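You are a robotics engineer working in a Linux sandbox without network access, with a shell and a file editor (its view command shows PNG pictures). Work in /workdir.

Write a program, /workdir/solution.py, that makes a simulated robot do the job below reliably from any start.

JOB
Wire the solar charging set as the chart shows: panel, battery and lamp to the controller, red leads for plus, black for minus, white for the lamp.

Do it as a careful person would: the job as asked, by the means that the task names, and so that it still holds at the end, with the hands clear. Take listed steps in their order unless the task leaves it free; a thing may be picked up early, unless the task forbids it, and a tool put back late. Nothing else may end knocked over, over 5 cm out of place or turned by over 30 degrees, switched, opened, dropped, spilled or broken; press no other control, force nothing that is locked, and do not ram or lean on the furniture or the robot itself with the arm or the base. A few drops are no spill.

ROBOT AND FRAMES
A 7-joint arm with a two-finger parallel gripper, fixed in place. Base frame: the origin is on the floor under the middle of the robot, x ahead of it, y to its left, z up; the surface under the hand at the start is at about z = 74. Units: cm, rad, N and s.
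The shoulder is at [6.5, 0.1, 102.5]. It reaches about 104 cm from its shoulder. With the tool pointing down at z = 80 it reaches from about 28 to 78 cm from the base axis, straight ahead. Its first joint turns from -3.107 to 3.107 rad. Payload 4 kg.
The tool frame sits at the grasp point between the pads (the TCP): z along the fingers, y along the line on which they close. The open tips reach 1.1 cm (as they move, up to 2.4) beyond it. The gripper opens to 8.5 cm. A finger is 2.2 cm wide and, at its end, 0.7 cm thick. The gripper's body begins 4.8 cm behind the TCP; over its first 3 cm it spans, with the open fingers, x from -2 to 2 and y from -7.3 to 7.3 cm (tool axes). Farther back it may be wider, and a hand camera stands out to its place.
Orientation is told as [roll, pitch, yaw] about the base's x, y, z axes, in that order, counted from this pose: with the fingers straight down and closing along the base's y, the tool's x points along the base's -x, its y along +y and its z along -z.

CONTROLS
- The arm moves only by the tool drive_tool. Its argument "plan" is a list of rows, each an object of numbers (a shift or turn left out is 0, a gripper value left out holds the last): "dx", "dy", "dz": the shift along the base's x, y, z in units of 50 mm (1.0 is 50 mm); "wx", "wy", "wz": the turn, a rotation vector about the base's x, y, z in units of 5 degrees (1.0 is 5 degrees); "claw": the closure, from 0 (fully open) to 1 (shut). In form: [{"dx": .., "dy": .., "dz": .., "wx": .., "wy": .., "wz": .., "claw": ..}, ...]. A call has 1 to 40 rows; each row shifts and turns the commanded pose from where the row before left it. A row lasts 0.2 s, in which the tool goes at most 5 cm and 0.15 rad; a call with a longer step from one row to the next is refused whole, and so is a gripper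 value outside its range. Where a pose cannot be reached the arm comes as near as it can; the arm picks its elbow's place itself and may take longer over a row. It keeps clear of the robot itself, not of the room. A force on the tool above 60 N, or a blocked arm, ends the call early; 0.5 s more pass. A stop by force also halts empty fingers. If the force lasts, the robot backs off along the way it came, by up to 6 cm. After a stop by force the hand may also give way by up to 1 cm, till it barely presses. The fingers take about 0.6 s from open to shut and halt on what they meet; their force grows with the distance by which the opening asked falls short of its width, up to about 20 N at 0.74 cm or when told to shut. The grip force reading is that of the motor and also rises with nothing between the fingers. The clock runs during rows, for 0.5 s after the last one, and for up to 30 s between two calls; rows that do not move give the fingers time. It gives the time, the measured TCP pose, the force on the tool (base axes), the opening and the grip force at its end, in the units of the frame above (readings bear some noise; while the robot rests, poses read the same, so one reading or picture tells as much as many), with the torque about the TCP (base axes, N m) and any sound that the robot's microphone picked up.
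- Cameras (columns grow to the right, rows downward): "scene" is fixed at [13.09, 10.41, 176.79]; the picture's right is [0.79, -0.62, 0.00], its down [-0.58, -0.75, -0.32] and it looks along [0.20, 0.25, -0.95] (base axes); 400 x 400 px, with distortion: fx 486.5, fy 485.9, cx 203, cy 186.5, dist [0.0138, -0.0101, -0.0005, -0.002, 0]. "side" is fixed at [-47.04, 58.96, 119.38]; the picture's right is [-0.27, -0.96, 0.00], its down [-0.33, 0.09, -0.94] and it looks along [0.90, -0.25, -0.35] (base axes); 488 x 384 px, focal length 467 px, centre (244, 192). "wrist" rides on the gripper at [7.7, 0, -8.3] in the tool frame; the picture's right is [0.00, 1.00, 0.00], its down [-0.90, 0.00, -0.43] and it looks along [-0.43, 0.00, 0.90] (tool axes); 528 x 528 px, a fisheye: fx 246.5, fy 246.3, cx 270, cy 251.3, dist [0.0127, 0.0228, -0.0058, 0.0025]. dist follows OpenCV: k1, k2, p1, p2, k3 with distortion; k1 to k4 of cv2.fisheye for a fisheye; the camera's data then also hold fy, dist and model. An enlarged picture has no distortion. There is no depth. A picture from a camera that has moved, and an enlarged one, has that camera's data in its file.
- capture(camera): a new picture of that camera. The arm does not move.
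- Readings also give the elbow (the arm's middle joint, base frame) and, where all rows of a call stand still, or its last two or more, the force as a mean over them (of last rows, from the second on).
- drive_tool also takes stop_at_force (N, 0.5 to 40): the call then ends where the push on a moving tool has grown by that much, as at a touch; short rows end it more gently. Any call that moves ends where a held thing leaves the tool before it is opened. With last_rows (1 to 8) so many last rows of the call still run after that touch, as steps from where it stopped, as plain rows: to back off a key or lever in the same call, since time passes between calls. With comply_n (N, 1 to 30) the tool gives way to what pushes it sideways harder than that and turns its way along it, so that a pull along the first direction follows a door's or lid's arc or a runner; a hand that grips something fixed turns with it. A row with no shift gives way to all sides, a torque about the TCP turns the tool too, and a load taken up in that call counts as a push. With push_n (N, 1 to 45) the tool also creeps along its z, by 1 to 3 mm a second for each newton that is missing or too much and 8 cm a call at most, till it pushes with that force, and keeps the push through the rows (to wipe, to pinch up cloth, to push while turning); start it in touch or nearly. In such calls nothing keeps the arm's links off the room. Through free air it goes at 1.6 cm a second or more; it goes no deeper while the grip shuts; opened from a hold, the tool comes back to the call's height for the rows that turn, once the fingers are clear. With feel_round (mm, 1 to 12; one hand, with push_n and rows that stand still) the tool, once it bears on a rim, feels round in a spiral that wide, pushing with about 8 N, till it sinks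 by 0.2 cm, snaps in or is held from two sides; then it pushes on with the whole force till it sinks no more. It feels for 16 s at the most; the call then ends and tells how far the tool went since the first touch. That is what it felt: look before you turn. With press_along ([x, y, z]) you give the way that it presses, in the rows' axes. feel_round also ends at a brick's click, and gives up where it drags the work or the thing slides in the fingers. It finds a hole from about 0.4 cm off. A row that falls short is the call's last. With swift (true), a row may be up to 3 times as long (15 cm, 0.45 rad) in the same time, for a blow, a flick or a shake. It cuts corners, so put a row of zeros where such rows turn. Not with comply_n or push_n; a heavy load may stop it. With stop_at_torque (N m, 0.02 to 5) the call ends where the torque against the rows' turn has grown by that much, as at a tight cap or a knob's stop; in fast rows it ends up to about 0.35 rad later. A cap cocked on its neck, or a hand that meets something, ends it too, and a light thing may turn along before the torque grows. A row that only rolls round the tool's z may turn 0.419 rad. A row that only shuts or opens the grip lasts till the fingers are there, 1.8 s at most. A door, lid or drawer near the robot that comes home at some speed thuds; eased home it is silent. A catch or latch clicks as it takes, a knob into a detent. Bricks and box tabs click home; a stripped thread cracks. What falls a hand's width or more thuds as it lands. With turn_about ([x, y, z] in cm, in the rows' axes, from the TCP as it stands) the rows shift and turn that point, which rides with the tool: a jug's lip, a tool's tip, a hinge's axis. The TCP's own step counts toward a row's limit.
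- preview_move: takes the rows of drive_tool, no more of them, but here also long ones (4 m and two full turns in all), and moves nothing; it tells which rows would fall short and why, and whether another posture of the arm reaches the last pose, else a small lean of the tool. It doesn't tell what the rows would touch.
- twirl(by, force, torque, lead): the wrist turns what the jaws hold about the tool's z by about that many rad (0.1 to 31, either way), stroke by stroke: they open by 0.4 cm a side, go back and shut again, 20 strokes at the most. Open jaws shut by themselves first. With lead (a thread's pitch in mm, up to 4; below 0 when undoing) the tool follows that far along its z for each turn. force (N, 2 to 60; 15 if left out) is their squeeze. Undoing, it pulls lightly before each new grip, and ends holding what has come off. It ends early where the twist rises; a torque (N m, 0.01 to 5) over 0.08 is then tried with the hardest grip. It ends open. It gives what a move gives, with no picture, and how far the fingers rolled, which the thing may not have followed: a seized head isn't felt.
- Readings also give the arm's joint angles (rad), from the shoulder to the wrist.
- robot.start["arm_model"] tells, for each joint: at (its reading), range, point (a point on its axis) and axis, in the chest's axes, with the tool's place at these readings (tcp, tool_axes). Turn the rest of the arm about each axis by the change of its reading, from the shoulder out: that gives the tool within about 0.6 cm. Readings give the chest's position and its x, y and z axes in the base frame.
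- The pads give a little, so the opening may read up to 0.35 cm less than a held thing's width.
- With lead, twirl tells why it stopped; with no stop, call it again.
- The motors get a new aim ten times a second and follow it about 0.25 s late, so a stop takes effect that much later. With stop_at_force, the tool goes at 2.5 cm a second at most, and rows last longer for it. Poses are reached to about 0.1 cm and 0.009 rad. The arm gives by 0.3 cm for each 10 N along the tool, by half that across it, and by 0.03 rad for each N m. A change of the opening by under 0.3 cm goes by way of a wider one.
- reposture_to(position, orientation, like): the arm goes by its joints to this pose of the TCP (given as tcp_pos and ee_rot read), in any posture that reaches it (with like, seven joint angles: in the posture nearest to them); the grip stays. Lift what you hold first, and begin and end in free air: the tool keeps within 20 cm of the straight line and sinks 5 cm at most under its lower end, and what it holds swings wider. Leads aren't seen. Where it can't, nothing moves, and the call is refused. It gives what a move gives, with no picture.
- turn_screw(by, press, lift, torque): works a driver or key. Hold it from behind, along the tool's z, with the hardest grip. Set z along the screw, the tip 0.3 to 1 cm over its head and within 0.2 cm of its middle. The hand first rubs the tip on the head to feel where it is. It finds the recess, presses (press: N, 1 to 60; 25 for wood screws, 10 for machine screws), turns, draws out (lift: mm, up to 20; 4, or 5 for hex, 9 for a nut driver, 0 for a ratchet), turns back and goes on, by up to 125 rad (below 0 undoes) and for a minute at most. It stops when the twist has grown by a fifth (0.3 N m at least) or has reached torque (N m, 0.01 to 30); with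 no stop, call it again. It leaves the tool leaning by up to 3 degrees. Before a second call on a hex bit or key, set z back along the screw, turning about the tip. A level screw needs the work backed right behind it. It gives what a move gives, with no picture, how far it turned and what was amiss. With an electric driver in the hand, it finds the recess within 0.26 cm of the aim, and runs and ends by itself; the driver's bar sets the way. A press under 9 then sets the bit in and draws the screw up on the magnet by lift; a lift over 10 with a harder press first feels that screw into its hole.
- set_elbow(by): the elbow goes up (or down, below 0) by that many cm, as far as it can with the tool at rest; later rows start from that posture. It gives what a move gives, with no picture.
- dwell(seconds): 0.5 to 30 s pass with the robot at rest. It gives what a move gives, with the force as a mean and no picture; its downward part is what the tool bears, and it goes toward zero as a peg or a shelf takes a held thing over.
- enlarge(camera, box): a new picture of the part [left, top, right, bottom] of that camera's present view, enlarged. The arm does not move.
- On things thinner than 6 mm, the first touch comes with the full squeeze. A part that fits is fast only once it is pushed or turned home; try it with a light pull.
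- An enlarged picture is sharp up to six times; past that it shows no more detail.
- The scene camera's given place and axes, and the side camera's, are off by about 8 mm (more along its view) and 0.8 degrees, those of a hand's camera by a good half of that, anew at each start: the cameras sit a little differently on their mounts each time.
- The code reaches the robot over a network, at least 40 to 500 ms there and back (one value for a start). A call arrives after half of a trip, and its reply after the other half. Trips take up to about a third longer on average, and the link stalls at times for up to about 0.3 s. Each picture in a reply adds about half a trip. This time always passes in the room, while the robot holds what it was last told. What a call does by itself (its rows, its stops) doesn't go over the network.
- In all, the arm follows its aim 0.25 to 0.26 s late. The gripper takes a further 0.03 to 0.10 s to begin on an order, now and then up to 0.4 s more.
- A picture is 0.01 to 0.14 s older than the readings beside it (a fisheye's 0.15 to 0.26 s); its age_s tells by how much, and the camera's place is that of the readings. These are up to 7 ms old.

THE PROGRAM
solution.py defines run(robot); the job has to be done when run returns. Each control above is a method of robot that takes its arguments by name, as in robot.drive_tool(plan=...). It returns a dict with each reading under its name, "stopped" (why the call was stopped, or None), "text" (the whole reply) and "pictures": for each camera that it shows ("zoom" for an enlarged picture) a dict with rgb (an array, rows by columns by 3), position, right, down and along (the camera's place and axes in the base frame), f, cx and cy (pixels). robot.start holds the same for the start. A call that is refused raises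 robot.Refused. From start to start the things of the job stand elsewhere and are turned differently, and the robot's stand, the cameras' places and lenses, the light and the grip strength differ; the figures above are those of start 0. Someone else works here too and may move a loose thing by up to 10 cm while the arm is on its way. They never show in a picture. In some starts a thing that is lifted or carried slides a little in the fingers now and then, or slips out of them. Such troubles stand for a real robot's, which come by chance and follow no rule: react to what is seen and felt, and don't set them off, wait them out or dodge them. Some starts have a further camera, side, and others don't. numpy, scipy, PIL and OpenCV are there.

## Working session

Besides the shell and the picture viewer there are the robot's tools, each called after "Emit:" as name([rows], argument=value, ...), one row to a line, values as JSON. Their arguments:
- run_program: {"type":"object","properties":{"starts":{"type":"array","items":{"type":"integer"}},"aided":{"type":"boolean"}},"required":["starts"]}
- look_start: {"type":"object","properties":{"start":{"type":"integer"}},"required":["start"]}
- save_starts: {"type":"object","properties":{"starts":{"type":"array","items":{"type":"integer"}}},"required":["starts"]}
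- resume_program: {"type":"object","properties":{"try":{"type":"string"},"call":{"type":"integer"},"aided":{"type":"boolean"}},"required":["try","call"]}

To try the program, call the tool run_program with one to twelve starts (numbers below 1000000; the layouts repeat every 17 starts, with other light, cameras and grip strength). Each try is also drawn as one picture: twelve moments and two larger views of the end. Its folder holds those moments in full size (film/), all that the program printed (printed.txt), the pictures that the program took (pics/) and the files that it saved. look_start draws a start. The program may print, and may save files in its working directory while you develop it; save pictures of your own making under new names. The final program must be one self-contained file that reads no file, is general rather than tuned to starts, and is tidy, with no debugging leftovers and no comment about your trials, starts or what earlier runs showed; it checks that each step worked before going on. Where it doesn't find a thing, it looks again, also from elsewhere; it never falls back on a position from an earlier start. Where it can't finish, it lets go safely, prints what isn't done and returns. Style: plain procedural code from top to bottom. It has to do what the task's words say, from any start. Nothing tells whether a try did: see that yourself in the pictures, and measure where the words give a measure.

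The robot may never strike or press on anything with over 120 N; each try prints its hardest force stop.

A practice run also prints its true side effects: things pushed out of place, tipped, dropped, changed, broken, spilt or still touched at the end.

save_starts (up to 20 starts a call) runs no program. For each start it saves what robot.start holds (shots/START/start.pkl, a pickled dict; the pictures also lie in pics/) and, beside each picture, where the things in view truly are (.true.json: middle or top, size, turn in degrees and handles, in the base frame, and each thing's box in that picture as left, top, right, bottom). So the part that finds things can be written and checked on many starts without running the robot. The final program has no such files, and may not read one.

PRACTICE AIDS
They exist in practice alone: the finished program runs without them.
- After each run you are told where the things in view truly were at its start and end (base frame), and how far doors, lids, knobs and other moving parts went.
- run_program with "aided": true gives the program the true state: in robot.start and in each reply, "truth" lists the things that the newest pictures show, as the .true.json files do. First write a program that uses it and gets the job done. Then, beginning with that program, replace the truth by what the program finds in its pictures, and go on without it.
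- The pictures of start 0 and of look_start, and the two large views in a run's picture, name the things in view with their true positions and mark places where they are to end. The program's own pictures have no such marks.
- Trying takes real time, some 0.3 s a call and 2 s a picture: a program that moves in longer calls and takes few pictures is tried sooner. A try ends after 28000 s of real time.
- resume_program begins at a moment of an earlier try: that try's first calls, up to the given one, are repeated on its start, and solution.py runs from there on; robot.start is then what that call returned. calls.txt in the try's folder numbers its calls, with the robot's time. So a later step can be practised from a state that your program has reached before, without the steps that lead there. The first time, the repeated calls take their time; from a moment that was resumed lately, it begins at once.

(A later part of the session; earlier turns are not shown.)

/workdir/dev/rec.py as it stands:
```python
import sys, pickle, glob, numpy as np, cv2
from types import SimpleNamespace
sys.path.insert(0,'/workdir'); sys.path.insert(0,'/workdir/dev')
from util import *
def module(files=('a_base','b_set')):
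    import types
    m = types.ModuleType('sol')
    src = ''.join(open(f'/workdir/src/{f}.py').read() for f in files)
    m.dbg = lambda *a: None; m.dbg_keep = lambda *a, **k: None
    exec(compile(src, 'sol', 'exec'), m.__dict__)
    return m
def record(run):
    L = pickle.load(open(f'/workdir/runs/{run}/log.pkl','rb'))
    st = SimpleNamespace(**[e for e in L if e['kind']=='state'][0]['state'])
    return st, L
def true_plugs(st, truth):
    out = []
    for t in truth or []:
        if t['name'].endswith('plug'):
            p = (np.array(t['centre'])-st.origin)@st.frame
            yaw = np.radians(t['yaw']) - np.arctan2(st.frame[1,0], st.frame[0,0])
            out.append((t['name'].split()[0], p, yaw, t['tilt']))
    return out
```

```bash
cd /workdir/runs; sed -n '/^origin/,$p' 019_start113/dbg.txt | cut -c1-230 | head -24; grep -B5 "^survey" 019_start113/dbg.txt | cut -c1-200; tail -5 019_start113/calls.txt | cut -c1-300
```

```text
origin [247.87 264.81  75.11] -110.4151216858829 
 [[  299.85   299.93 -1553.17 -1434.3  -1084.33 -1447.45   278.43   281.78   283.22   286.85]
 [ -131.4   -131.35  -164.25    45.47   227.61   587.86  -117.85  -110.37  -107.18   -98.54]
 [   38.65    38.72 -2272.66 -2238.55 -1898.95 -2553.57     4.22     4.35     4.4      4.18]]
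  t=48 [290.88 -95.19  30.28] yaw 51 err [ -0.65 -28.84  -0.96] F [-0.9  0.   0.1] 8.5 {'stop_at_force': 4.0} stopped in row 22: FORCE  [] [0.8, 0.6, 0.8, 1.2, 2.6, -1.4, 0.4]
  t=50 [290.88 -95.19  30.28] yaw 51 err [ 0. -0.  0.] F [ 0.1 -0.7  0. ] 8.5 {}  [] [0.8, 0.6, 0.8, 1.2, 2.6, -1.4, 0.4]
  t=52 [291.57 -97.89  28.3 ] yaw 51 err [-0.17  0.18  0.02] F [ 0.  -0.  -0.3] 8.5 {'stop_at_force': 4.0}  [] [0.9, 0.5, 0.8, 1.3, 2.7, -1.3, 0.4]
  t=54 [291.58 -97.86  28.18] yaw 51 err [-0.16  0.21 -0.1 ] F [-0.  0. -0.] 4.05 {'claw': 0.5294117647058824}  [] [0.9, 0.5, 0.8, 1.3, 2.7, -1.3, 0.4]
  t=56 [291.67 -94.79  28.47] yaw 49 err [ -0.77 -55.63  -2.81] F [ 0.3 -0.9 -0.2] 4.05 {'stop_at_force': 4.0} stopped in row 3: FORCE a [] [0.8, 0.6, 0.8, 1.2, 2.6, -1.4, 0.4]
  t=57 [291.57 -94.78  28.36] yaw 49 err [-0.1   0.02 -0.11] F [-0.3 -0.4  0. ] 4.05 {}  [] [0.8, 0.6, 0.8, 1.2, 2.6, -1.4, 0.4]
  t=60 [288.8  -93.87  26.35] yaw 49 err [ 0.02  0.12 -0.12] F [-0.2  0.2 -0. ] 4.05 {'stop_at_force': 4.0}  [] [0.8, 0.7, 0.7, 1.1, 2.6, -1.4, 0.4]
  t=61 [288.8  -93.87  26.36] yaw 49 err [ 0.02  0.12 -0.11] F [ 0.2  0.3 -0.1] 4.05 {'claw': 0.5294117647058824}  [] [0.8, 0.7, 0.7, 1.1, 2.6, -1.4, 0.4]
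  t=62 [288.83 -93.53  26.51] yaw 49 err [ -2.8  -58.69  -4.41] F [-0.4  0.4 -0.3] 4.05 {'stop_at_force': 4.0} stopped in row 1: FORCE a [] [0.8, 0.7, 0.7, 1.1, 2.6, -1.4, 0.4]
  t=64 [288.82 -93.54  26.49] yaw 49 err [-0.01 -0.   -0.02] F [-0. -0.  0.] 4.05 {}  [] [0.8, 0.7, 0.7, 1.1, 2.6, -1.4, 0.4]
  t=65 [288.77 -93.44  26.36] yaw 49 err [ 0.17 -2.9   1.85] F [ 0.4 -0.6  0.1] 4.05 {'stop_at_force': 4.0} stopped in row 2: FORCE a [] [0.8, 0.7, 0.7, 1.1, 2.6, -1.4, 0.4]
  t=66 [288.77 -93.44  26.35] yaw 49 err [ 0.01  0.   -0.01] F [ 0.  -1.3  0.1] 4.05 {'claw': 0.5294117647058824}  [] [0.8, 0.7, 0.7, 1.1, 2.6, -1.4, 0.4]
  t=67 [288.7  -93.38  26.4 ] yaw 49 err [ -2.93 -58.7   -4.49] F [ 0.3 -0.1  0.2] 4.05 {'stop_at_force': 4.0} stopped in row 1: FORCE a [] [0.8, 0.7, 0.7, 1.1, 2.6, -1.4, 0.4]
  t=68 [288.79 -93.44  26.37] yaw 49 err [ 0.09 -0.06 -0.03] F [-0.3 -0.6  0.2] 4.05 {}  [] [0.8, 0.7, 0.7, 1.1, 2.6, -1.4, 0.4]
  t=71 [285.8  -94.12  24.39] yaw 49 err [ 0.05 -0.17 -0.01] F [ 0.1 -0.4  0.2] 4.05 {'stop_at_force': 4.0}  [] [0.8, 0.7, 0.7, 1.1, 2.6, -1.4, 0.3]
  t=72 [285.81 -94.11  24.4 ] yaw 49 err [ 0.06 -0.17  0.  ] F [-0.3 -0.  -0.2] 4.05 {'claw': 0.5294117647058824}  [] [0.8, 0.7, 0.7, 1.1, 2.6, -1.4, 0.3]
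  t=74 [285.97 -92.16  24.72] yaw 48 err [ -4.79 -57.34  -5.61] F [-0.4 -0.5 -0.6] 4.05 {'stop_at_force': 4.0} stopped in row 2: FORCE a [] [0.8, 0.8, 0.7, 1.0, 2.6, -1.4, 0.3]
  t=75 [285.97 -92.16  24.62] yaw 48 err [ 0.  -0.  -0.1] F [-0.1 -0.5  0. ] 4.05 {}  [] [0.8, 0.8, 0.7, 1.0, 2.6, -1.4, 0.3]
  t=78 [282.92 -92.54  22.5 ] yaw 48 err [-0.06 -0.14 -0.22] F [-0.2  0.2 -0.2] 4.05 {'stop_at_force': 4.0}  [] [0.8, 0.8, 0.7, 0.9, 2.5, -1.4, 0.3]
  t=79 [282.94 -92.53  22.51] yaw 48 err [0.02 0.02 0.01] F [-0.1 -0.1 -0. ] 4.05 {'claw': 0.5294117647058824}  [] [0.8, 0.8, 0.7, 0.9, 2.5, -1.4, 0.3]
  t=28 [  3.5  -16.32  33.98] yaw 10 err [ -1.13 -10.92  20.4 ] F [-0.1 -0.1  0.7] 8.5 {}  [] [2.0, 0.1, 1.0, 1.7, 3.0, -1.1, -0.0]
  t=29 [  3.5  -16.32  33.98] yaw 10 err [ 14.1  -11.75  20.15] F [ 0.2  0.4 -0.3] 8.5 {}  [] [2.0, 0.1, 1.0, 1.7, 3.0, -1.1, -0.0]
  t=30 [  3.5  -16.32  33.98] yaw 10 err [ 12.25 -14.    16.33] F [-0.4 -0.5  0.5] 8.5 {}  [] [2.0, 0.1, 1.0, 1.7, 3.0, -1.1, -0.0]
  t=31 [  3.5  -16.32  33.98] yaw 10 err [-12.07 -13.93  16.33] F [ 0.1  0.6 -0.2] 8.5 {}  [] [2.0, 0.1, 1.0, 1.7, 3.0, -1.1, -0.0]
  t=33 [  6.33 -14.49  30.76] yaw 5 err [-13.76  -9.88  16.93] F [ 0.1  0.5 -0.5] 8.5 {}  [] [1.7, 0.1, 0.8, 1.8, 3.0, -1.0, -0.0]
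survey 30 rms 0.032920309042906194 err [-0.4465 -0.1459 -0.2394 -0.0065 -0.0105 -0.0138] -2.182436554732552 301.8021313383
45 82.1 s drive_tool
46 84.7 s drive_tool
47 85.7 s drive_tool
48 86.8 s drive_tool
49 89.6 s drive_tool
```

```bash
cd /workdir/dev; cat t_over.py | head -30; python3 t_over.py 019_start110 0.1 4 -8 38 4 6 7 9 10 11 14 15 16 17 19 23
```

```text
from rec import *
S = module()
def top(st, e, cell, x0=-32, x1=40, y1=-35, z=0.5):
    xs, ys = np.arange(x0,x1,cell), np.arange(3,y1,-cell)
    G = np.stack(np.broadcast_arrays(xs[None,:], ys[:,None], z),-1)
    im, best = 0, -1
    for p in e['pics']:
        cam = S.camera(st,p,st.cam_error); A=S.sample(cam,G)
        l=(G-cam.pos)/np.linalg.norm(G-cam.pos,axis=-1,keepdims=True)
        c=np.isfinite(A[...,:1])*(l@cam.axes[:,2:])
        im=np.where(c>best,A,im); best=np.maximum(best,c)
    return np.nan_to_num(im).clip(0,255).astype(np.uint8)
def tops(run, cell=0.12, kind='over', **k):
    st, L = record(run)
    ims=[]
    for e in L:
        if e['kind']==kind:
            im=top(st,e,cell,**k)
            cv2.putText(im,'%d t=%d'%(len(ims),e['time']),(3,im.shape[0]-5),0,0.5,(255,255,0),1)
            ims.append(im)
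    return ims
def grid(ims,cols):
    ims=list(ims)+[ims[0]*0]*(-len(ims)%cols)
    return np.vstack([np.hstack(ims[i:i+cols]) for i in range(0,len(ims),cols)])
if __name__=='__main__':
    # run cell cols x0 x1 idx...
    ims=tops(sys.argv[1], cell=float(sys.argv[2]), x0=float(sys.argv[4]), x1=float(sys.argv[5]))
    idx=[int(v) for v in sys.argv[6:]] or range(len(ims))
    print(len(ims))
    save('/workdir/view/a.png',grid([ims[i] for i in idx],int(sys.argv[3])))
29
```

View /workdir/view/a.png

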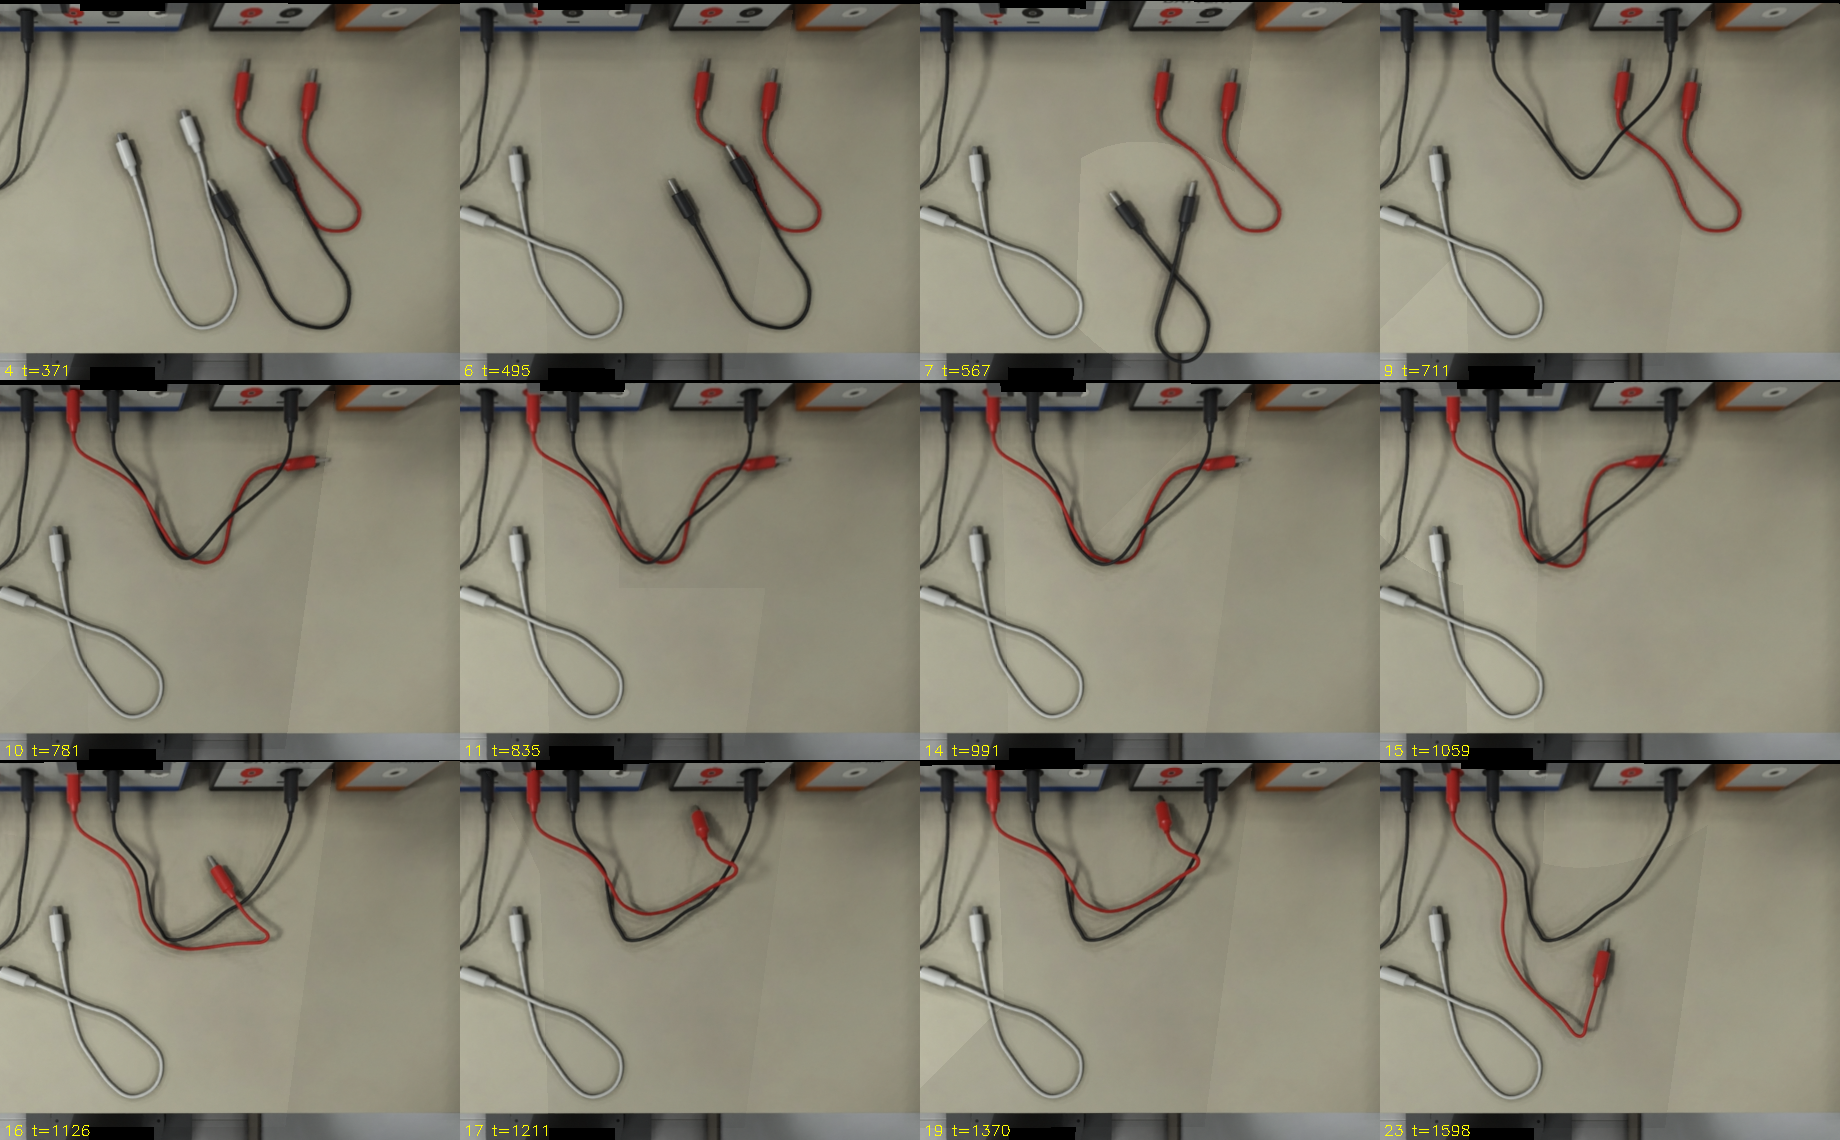

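```bash
cd /workdir/runs; sed -n '1,/^survey/p' 019_start113/dbg.txt | cut -c1-200; echo; grep -A3 "^grip" 019_start127/dbg.txt | grep "^grip" | sed -n '24,48p' | cut -c1-170
```

```text
  t=2 [12.92 39.52 30.31] yaw -130 err [0. 0. 0.] F [ 0.1  0.4 -0.4] 8.5 {'reposture': 1}  [] [1.4, 0.2, -0.0, 1.6, 0.0, 1.3, 1.0]
  t=5 [17.46 32.41 28.68] yaw -169 err [0. 0. 0.] F [ 0.3 -0.1 -0.2] 8.5 {'reposture': 1}  [] [1.2, 0.1, 0.0, 1.8, -0.0, 1.2, 0.5]
  t=7 [19.69 24.8  26.52] yaw 151 err [0. 0. 0.] F [ 0.7 -0.4  0.1] 8.5 {'reposture': 1}  [] [1.1, -0.0, 0.1, 2.0, 0.0, 1.1, 0.0]
  t=10 [37.44 35.92 34.47] yaw -176 err [0. 0. 0.] F [ 0.3 -0.1  0.5] 8.5 {'reposture': 1}  [] [1.1, 0.0, 0.0, 2.0, 0.7, 0.6, -0.0]
  t=12 [33.41 49.61 44.49] yaw -126 err [0. 0. 0.] F [-1.   0.   0.4] 8.5 {'reposture': 1}  [] [1.1, 0.0, 0.0, 2.0, 1.2, 0.0, 0.1]
  t=15 [16.39 50.96 40.95] yaw -80 err [0. 0. 0.] F [-0.7 -0.1  0. ] 8.5 {'reposture': 1}  [] [1.1, 0.0, -0.0, 2.0, 2.0, -0.6, 0.0]
  t=18 [ 7.87 33.32 30.19] yaw -41 err [0. 0. 0.] F [-0.4 -0.5  0.1] 8.5 {'reposture': 1}  [] [1.0, -0.0, -0.0, 2.0, 2.6, -1.1, 0.0]
  t=20 [16.34 35.67 27.62] yaw -43 err [0. 0. 0.] F [0.1 0.  0.4] 8.5 {'reposture': 1}  [] [1.3, 0.2, 0.5, 1.9, 2.6, -1.3, 0.2]
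  t=22 [24.18 36.36 27.32] yaw -43 err [0. 0. 0.] F [ 0.2  0.9 -0.2] 8.5 {'reposture': 1}  [] [1.7, 0.4, 1.1, 1.7, 2.5, -1.4, 0.4]
refused [ 2.11107374  0.62        1.8         1.6         2.45       -1.5         0.6       ]
  t=25 [24.95 37.18 34.94] yaw -34 err [-0.13  0.04 -0.06] F [-0.2 -0.3 -0.1] 8.5 {}  [] [2.0, 0.1, 1.0, 1.7, 3.1, -1.2, -0.0]
  t=26 [  3.54 -17.53  33.97] yaw 10 err [ 0.62 -6.33 12.54] F [-0.6 -0.   0.7] 8.5 {}  [] [2.0, 0.1, 1.0, 1.7, 3.0, -1.1, -0.0]
row [([-19.8, 0.0, 4.1], 'red'), ([-16.2, 0.0, 4.1], 'black'), ([-7.7, 0.0, 4.2], 'red'), ([-4.1, 0.0, 4.2], 'black'), ([0.1, 0.0, 4.2], 'red'), ([3.7, 0.0, 4.2], 'black'), ([7.9, 0.0, 4.2], 'white'),
  t=28 [  3.5  -16.32  33.98] yaw 10 err [ -1.13 -10.92  20.4 ] F [-0.1 -0.1  0.7] 8.5 {}  [] [2.0, 0.1, 1.0, 1.7, 3.0, -1.1, -0.0]
  t=29 [  3.5  -16.32  33.98] yaw 10 err [ 14.1  -11.75  20.15] F [ 0.2  0.4 -0.3] 8.5 {}  [] [2.0, 0.1, 1.0, 1.7, 3.0, -1.1, -0.0]
  t=30 [  3.5  -16.32  33.98] yaw 10 err [ 12.25 -14.    16.33] F [-0.4 -0.5  0.5] 8.5 {}  [] [2.0, 0.1, 1.0, 1.7, 3.0, -1.1, -0.0]
  t=31 [  3.5  -16.32  33.98] yaw 10 err [-12.07 -13.93  16.33] F [ 0.1  0.6 -0.2] 8.5 {}  [] [2.0, 0.1, 1.0, 1.7, 3.0, -1.1, -0.0]
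  t=33 [  6.33 -14.49  30.76] yaw 5 err [-13.76  -9.88  16.93] F [ 0.1  0.5 -0.5] 8.5 {}  [] [1.7, 0.1, 0.8, 1.8, 3.0, -1.0, -0.0]
survey 30 rms 0.032920309042906194 err [-0.4465 -0.1459 -0.2394 -0.0065 -0.0105 -0.0138] -2.182436554732552 301.8021313383

grip [ 13.45 -20.74  -2.09] f1.41 cost 1.6/2.2 behind 0.0 lean 0.0 w 2.4 at [ 13.4 -20.7   1. ] to [ 11.4 -18.7  -1.7]
grip [ 12.71 -19.64  -2.93] f1.27 cost 1.5/2.1 behind 0.0 lean 0.0 w 2.4 at [ 12.7 -19.6   0.2] to [ 10.7 -21.6  -1.7]
grip [ 10.81 -21.4    2.64] f1.42 cost 1.5/2.1 behind 0.0 lean 0.0 w 2.4 at [ 10.8 -21.4  -0.5] to [  7.8 -21.4  -1.7]
grip [  8.59 -21.9    2.34] f1.42 cost 1.5/2.3 behind 0.0 lean 0.0 w 2.4 at [  8.6 -21.9  -0.8] to [ 12.6 -18.9   1.7]
grip [ 12.89 -18.5   -2.48] f1.41 cost 1.5/2.1 behind 0.0 lean 0.0 w 2.4 at [ 12.9 -18.5   0.7] to [ 10.9 -20.5   1.7]
grip [ 11.11 -20.5   -2.3 ] f1.42 cost 1.5/2.1 behind 0.0 lean 0.0 w 2.4 at [ 11.1 -20.5   0.8] to [  8.1 -21.5   1.7]
grip [  8.57 -21.7   -2.81] f1.33 cost 1.5/2.2 behind 0.0 lean 0.0 w 2.4 at [  8.6 -21.7   0.3] to [ 11.6 -20.7   1.7]
grip [ 11.11 -21.34  -2.85] f1.31 cost 1.5/2.1 behind 0.0 lean 0.0 w 2.4 at [ 11.1 -21.3   0.3] to [  8.1 -21.3  -1.7]
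grip [  8.03 -19.1    2.55] f1.33 cost 2.5/3.2 behind -0.8 lean 0.0 w 2.4 at [  7.6 -19.8  -0.6] to [  9.6 -21.8  -1.7]
grip [ 10.83 -21.     3.06] f1.33 cost 1.5/2.2 behind 0.0 lean 0.0 w 2.4 at [ 10.8 -21.   -0.1] to [  7.8 -22.   -1.7]
grip [  9.73 -21.74   2.9 ] f1.38 cost 1.5/2.4 behind 0.0 lean 0.0 w 2.4 at [  9.7 -21.7  -0.2] to [  6.7 -21.7  -1.7]
grip [  8.87 -22.16   2.9 ] f1.39 cost 1.5/2.6 behind 0.0 lean 0.0 w 2.4 at [  8.9 -22.2  -0.2] to [ 11.9 -22.2  -1.7]
grip [ 10.51 -19.2    3.02] f1.22 cost 3.8/4.5 behind -0.8 lean 0.0 w 1.9 at [ 10.4 -20.   -0.1] to [  8.4 -22.   -1.7]
grip [ 10.83 -21.6    2.75] f1.37 cost 1.7/2.6 behind 0.0 lean 0.0 w 2.4 at [ 10.8 -21.6  -0.4] to [  6.8 -21.6  -1.7]
grip [  9.97 -21.3    2.78] f1.37 cost 1.8/2.6 behind -0.8 lean 0.0 w 2.4 at [  9.7 -22.   -0.4] to [  6.7 -22.   -1.7]
grip [  9.73 -21.74   2.81] f1.38 cost 1.7/2.8 behind -0.8 lean 0.0 w 2.4 at [  9.5 -22.5  -0.3] to [  6.5 -22.5  -1.7]
grip [  9.27 -22.18   2.75] f1.38 cost 1.7/2.7 behind 0.0 lean 0.0 w 2.4 at [  9.3 -22.2  -0.4] to [ 12.3 -22.2  -1.7]
grip [ 12.53 -21.9    2.63] f1.40 cost 1.6/2.3 behind 0.0 lean 0.0 w 2.4 at [ 12.5 -21.9  -0.5] to [  9.5 -21.9  -1.7]
grip [ 11.93 -20.34   2.87] f1.37 cost 1.8/2.6 behind -0.8 lean 0.0 w 2.4 at [ 11.7 -21.1  -0.3] to [  8.7 -22.1  -1.7]
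grip [ 11.73 -20.84   2.87] f1.37 cost 1.7/2.4 behind -0.8 lean 0.0 w 2.4 at [ 11.5 -21.6  -0.3] to [  8.5 -21.6  -1.7]
grip [ 11.85 -20.56   2.87] f1.38 cost 1.7/2.5 behind -0.8 lean 0.0 w 2.4 at [ 11.6 -21.3  -0.3] to [  7.6 -21.3  -1.7]
grip [ 11.41 -20.26   2.93] f1.30 cost 1.8/2.6 behind -0.8 lean 0.0 w 2.4 at [ 11.2 -21.   -0.2] to [  7.2 -22.   -1.7]
grip [ 10.53 -21.34   2.72] f1.38 cost 1.8/2.6 behind -0.8 lean 0.0 w 2.4 at [ 10.2 -22.1  -0.4] to [  7.2 -22.1  -1.7]
grip [ 10.09 -21.64   2.64] f1.39 cost 1.8/2.7 behind -0.8 lean 0.0 w 2.4 at [  9.7 -22.3  -0.5] to [  6.7 -22.3  -1.7]
grip [ 10.03 -21.68   2.75] f1.38 cost 1.7/2.7 behind -0.8 lean 0.0 w 2.4 at [  9.7 -22.4  -0.4] to [  6.7 -22.4  -1.7]
```

```bash
cd /workdir/dev; python3 t_over.py 019_start127 0.12 4 -10 38 11 17 21 22 23 24 26 30 40 50 53 54
```

```text
60
```

View /workdir/view/a.png

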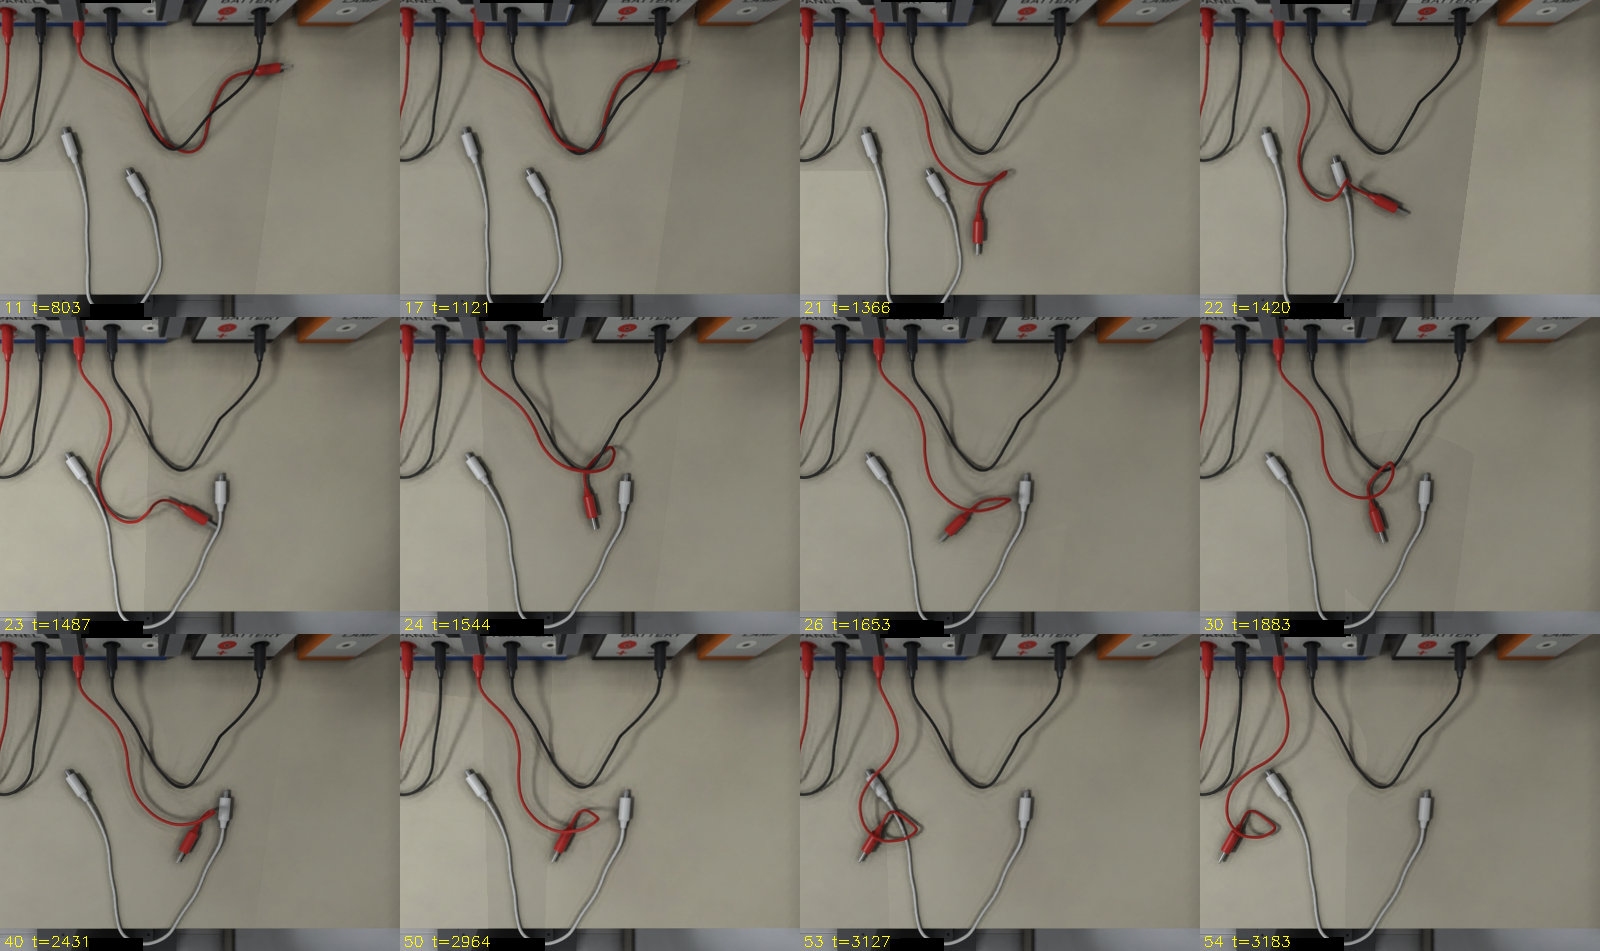

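```bash
cd /workdir && wc -l src/*.py && cat build.sh && cat src/a_base.py
```

```text
  264 src/a_base.py
  189 src/b_set.py
  228 src/c_leads.py
  479 src/d_work.py
   17 src/dbg.py
  161 src/z_aided.py
   69 src/z_flip.py
   26 src/z_survey.py
 1433 total
cd /workdir && cat src/a_base.py src/b_set.py src/c_leads.py src/dbg.py src/d_work.py > solution.py && python3 -m pyflakes solution.py 2>/dev/null; python3 -c "import ast;ast.parse(open('solution.py').read())"
"""Wires the solar charging set: panel, battery and lamp to the controller.

All work is done in the set's own frame (cm): x to the right along the row of
sockets, y into the modules' front faces, z up from the table.
"""
from types import SimpleNamespace

import cv2
import numpy as np
from scipy import ndimage
from scipy.optimize import least_squares
from scipy.spatial.transform import Rotation

SHOULDER = np.array([6.5, 0.1, 102.5])  # base frame
WRIST = 31.0            # from the wrist to the TCP
WRIST_REACH = 26.0, 70.0  # from the shoulder to the wrist, with the elbow clear of its stops
TABLE_Z = 74.0          # base frame; refined from the sockets
SOCKET_Z = 4.2          # sockets above the table
LOOK_Z = 35.0           # height of the hand while it searches
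DISC_R = 0.95           # coloured disc round a socket
TABLE_DEPTH = 30.0      # free table in front of the sockets
SIDE_ROOM = 13.0        # free space beyond the outer sockets
COLOURS = ("red", "black", "white")
# The chart, in sockets counted from the left: panel + -, controller's panel + -,
# battery + - and lamp, battery + -, lamp.
CHART = (("panel", (0, 1, 2, 3)), ("battery", (4, 5, 7, 8)), ("lamp", (6, 9)))

# A plug, measured from the middle of its barrel.
BARREL = 1.2            # diameter
CABLE = 0.4             # diameter
TIP = {"red": 2.9, "black": 2.9, "white": 2.3}
TAIL = 2.2
HOME = 1.4              # from the socket's face when it is pushed home
CABLE_LENGTH = 33.0     # from tail to tail

LEAN = 0.26             # keeps the hand off the modules while it plugs
MAX_YAW = 1.95          # keeps the hand camera off the modules
CARRY = 5.3             # lifts the fingertips over hanging cables
GUARD = 4.0             # N; ends any move near the leads
FINGER = 2.38           # nearly shut tips beyond the TCP
CELL = 0.1              # grid of the top views
STEP = 0.5              # between the points of a traced cable
TOOL_DOWN = np.diag([-1.0, 1.0, -1.0])
X, Y, Z = np.eye(3)


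# ---------------------------------------------------------------- geometry

def heading(angle):
    """Level unit vector, turned by angle to the left from y."""
    return np.array([-np.sin(angle), np.cos(angle), 0.0])


def angle_of(vector):
    return np.arctan2(-vector[0], vector[1])


def wrap(angle):
    return (angle + np.pi) % (2 * np.pi) - np.pi


def hand_axes(yaw, lean):
    """Tool axes with the fingers leaning toward heading(yaw) and the camera behind them."""
    return Rotation.from_euler("xyz", [0, -lean, yaw + np.pi / 2]).as_matrix() @ TOOL_DOWN


def project(cam, points):
    """Pixels at which a camera sees points."""
    c = (np.asarray(points, float) - cam.pos) @ cam.axes
    if cam.model == "fisheye":
        r = np.hypot(c[..., 0], c[..., 1]) + 1e-9
        t = np.arctan2(r, c[..., 2])
        scale = t * (1 + sum(k * t ** (2 * i + 2) for i, k in enumerate(cam.dist))) / r
    else:
        scale = 1 / np.maximum(c[..., 2], 1e-6)
    return c[..., :2] * scale[..., None] * cam.f + cam.centre


def sight_lines(cam, pixels):
    """Unit directions in which a camera sees pixels."""
    pixels = np.asarray(pixels, float).reshape(-1, 1, 2)
    matrix = np.array([[cam.f[0], 0, cam.centre[0]], [0, cam.f[1], cam.centre[1]], [0, 0, 1]])
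    undo = cv2.fisheye.undistortPoints if cam.model == "fisheye" else cv2.undistortPoints
    flat = undo(pixels, matrix, cam.dist).reshape(-1, 2)
    lines = np.c_[flat, np.ones(len(flat))] @ cam.axes.T
    return lines / np.linalg.norm(lines, axis=1, keepdims=True)


def on_level(cam, pixels, z):
    """Points at height z that a camera sees at pixels."""
    lines = sight_lines(cam, pixels)
    return cam.pos + lines * (z - cam.pos[2]) / np.minimum(lines[:, 2:], -1e-3)


def sample(cam, points, image=None):
    """The picture's values at a grid of points; nan outside of it."""
    pixels = project(cam, points).astype(np.float32)
    return cv2.remap(cam.rgb if image is None else image, pixels[..., 0], pixels[..., 1],
                     cv2.INTER_LINEAR, borderMode=cv2.BORDER_CONSTANT, borderValue=(np.nan,) * 3)


def camera(st, picture, error=np.zeros(6)):
    """A picture with its camera's place in the working frame, corrected for a mounting error."""
    axes = np.array([picture["right"], picture["down"], picture["along"]], float).T
    pos = np.asarray(picture["position"], float) + axes @ error[:3]
    axes = axes @ Rotation.from_rotvec(error[3:]).as_matrix()
    return SimpleNamespace(
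        rgb=np.asarray(picture["rgb"], np.float32), model=picture.get("model"),
        pos=(pos - st.origin) @ st.frame, axes=st.frame.T @ axes,
        f=np.array([picture["f"], picture.get("fy", picture["f"])], float),
        centre=np.array([picture["cx"], picture["cy"]], float),
        dist=np.asarray(picture.get("dist", np.zeros(4)), float))


def set_frame(st, origin, yaw):
    """Moves the working frame to a place and turn given in the present one."""
    st.origin = st.origin + st.frame @ origin
    st.frame = st.frame @ Rotation.from_rotvec(yaw * Z).as_matrix()


# --------------------------------------------------------------------- arm

def base_pose(reply):
    return (np.array(reply["tcp_pos"], float),
            Rotation.from_euler("xyz", reply["ee_rot"]).as_matrix() @ TOOL_DOWN)


def tool_pose(st):
    """Measured place and axes of the tool."""
    pos, axes = base_pose(st.reply)
    return (pos - st.origin) @ st.frame, st.frame.T @ axes


def aimed_pose(st):
    """Commanded place and axes of the tool."""
    return (st.aim[0] - st.origin) @ st.frame, st.frame.T @ st.aim[1]


def tool_force(st):
    return np.array(st.reply.get("mean force", st.reply["contact_force"]), float) @ st.frame


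def note_reply(st):
    st.heard += " ".join(line for line in st.reply["text"].splitlines() if line.startswith("heard"))


def plan_rows(st, poses, step, turn_step=0.11):
    """Rows that lead through poses (place, axes) in straight lines, and the pose after each."""
    rows, aims = [], []
    pos, axes = st.aim
    for goal, goal_axes in poses:
        goal, goal_axes = st.origin + st.frame @ goal, st.frame @ goal_axes
        turn = Rotation.from_matrix(goal_axes @ axes.T).as_rotvec()
        count = int(np.ceil(max(np.linalg.norm(goal - pos) / step, np.linalg.norm(turn) / turn_step, 1e-6)))
        values = np.r_[(goal - pos) / 5, np.degrees(turn) / 5] / count
        for i in range(1, count + 1):
            rows.append(dict(zip(("dx", "dy", "dz", "wx", "wy", "wz"), map(float, values))))
            aims.append((pos + (goal - pos) * i / count,
                         Rotation.from_rotvec(turn * i / count).as_matrix() @ axes))
        pos, axes = goal, goal_axes
    return rows, aims


def drive(st, poses, step=3.0, rest=2, **options):
    """Leads the tool through poses and lets it rest for some rows; False if it was stopped."""
    rows, aims = plan_rows(st, poses, step)
    rows += [{"dx": 0.0}] * rest
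    aims += aims[-1:] * rest
    for first in range(0, len(rows), 40):
        st.reply = st.robot.drive_tool(plan=rows[first:first + 40], **options)
        note_reply(st)
        dbg_move(st, aims[first:first + 40][-1], options)  #DBG
        if st.reply["stopped"]:
            st.aim = base_pose(st.reply)
            return False
        st.aim = aims[first:first + 40][-1]
    pos, axes = base_pose(st.reply)
    if np.linalg.norm(tool_force(st)) < 1.5 and rest >= 2:
        if np.linalg.norm(pos - st.aim[0]) > 0.25:
            st.aim = pos, st.aim[1]
        if Rotation.from_matrix(axes @ st.aim[1].T).magnitude() > 0.02:
            st.aim = st.aim[0], axes
    return True


def shift(st, by, **options):
    pos, axes = aimed_pose(st)
    return drive(st, [(pos + by, axes)], **options)


def set_opening(st, width):
    """Opens or shuts the fingers to a width in cm; 0 grips."""
    claw = float(np.clip(1 - width / 8.5, 0, 1))
    st.reply = st.robot.drive_tool(plan=[{"claw": claw}, {"claw": claw}])
    dbg_move(st, st.aim, {"claw": claw})  #DBG


def joint_pose(st, joints):
    """Place and axes of the tool in the base frame at these joint angles."""
    model = st.robot.start["arm_model"]
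    pos, axes = np.array(model["tcp"], float), np.array(model["tool_axes"], float).T
    for angle, at, point, axis in list(zip(joints, model["at"], model["point"], model["axis"]))[::-1]:
        turn = Rotation.from_rotvec((angle - at) * np.array(axis)).as_matrix()
        pos, axes = point + turn @ (pos - point), turn @ axes
    return pos + st.robot.start["chest position"], axes


def shoulder(st):
    return (SHOULDER - st.origin) @ st.frame


def in_posture(st):
    """Whether the elbow is out to the left and joint 6 bent backward, which leaves joint 7 room to turn both ways."""
    joints = st.reply["joint angles"]
    return joints[1] > 0 and joints[2] > 0.85 and joints[4] > 1 and joints[5] < 0


def take_posture(st, place):
    """Brings the arm into its working posture, facing a place; short steps keep it over the table."""
    bearing = angle_of(st.frame @ (place - shoulder(st))) + np.pi / 2
    goals = np.array([[0, 0, 0, 2.0, 0, 1.15, 0], [0, 0, 0, 2.0, 2.6, -1.15, 0], [1.05, 0.62, 1.8, 1.6, 2.45, -1.5, 0.6]])
    goals[:, 0] += bearing
    turned_over = st.reply["joint angles"][4] > 1 and st.reply["joint angles"][5] < 0
    for goal in goals[2 * turned_over:]:
        here = np.array(st.reply["joint angles"])
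        for joints in np.linspace(here, goal, int(abs(goal - here).max() / 0.7) + 2)[1:]:
            pos, axes = joint_pose(st, joints)
            angles = Rotation.from_matrix(axes @ TOOL_DOWN).as_euler("xyz")
            try:
                st.reply = st.robot.reposture_to(position=pos.tolist(), orientation=angles.tolist(), like=joints.tolist())
            except st.robot.Refused:
                dbg("refused", joints)  #DBG
                continue
            st.aim = base_pose(st.reply)
            dbg_move(st, st.aim, {"reposture": 1})  #DBG
            if st.reply["stopped"]:
                return False
    return in_posture(st)


def wrist_picture(st):
    return st.robot.capture(camera="wrist")["pictures"]["wrist"]


def close_picture(st, points):
    """An enlarged picture of the hand camera that takes in these points."""
    pos, axes = tool_pose(st)
    lens = SimpleNamespace(**vars(st.lens))
    lens.pos, lens.axes = pos + axes @ lens.pos, axes @ lens.axes
    pixels = project(lens, points)
    middle = (pixels.min(axis=0) + pixels.max(axis=0)) / 2
    half = np.maximum(np.ptp(pixels, axis=0) / 2, 30)
    size = lens.rgb.shape[1::-1]
    box = np.r_[np.maximum(middle - half, 0), np.minimum(middle + half, size)]
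    reply = st.robot.enlarge(camera="wrist", box=[int(v) for v in box])
    st.truths.append(reply.get("truth"))  #DBG
    return reply["pictures"]["zoom"]


def viewpoint(st, target, distance, yaw, lean, below=0.0):
    """Tool pose from which the hand camera sees target on its axis, or so many rad below it."""
    axes = hand_axes(yaw, lean)
    along = axes @ st.lens.axes @ [0, -np.sin(below), np.cos(below)]
    return target - distance * along - axes @ st.lens.pos, axes
```

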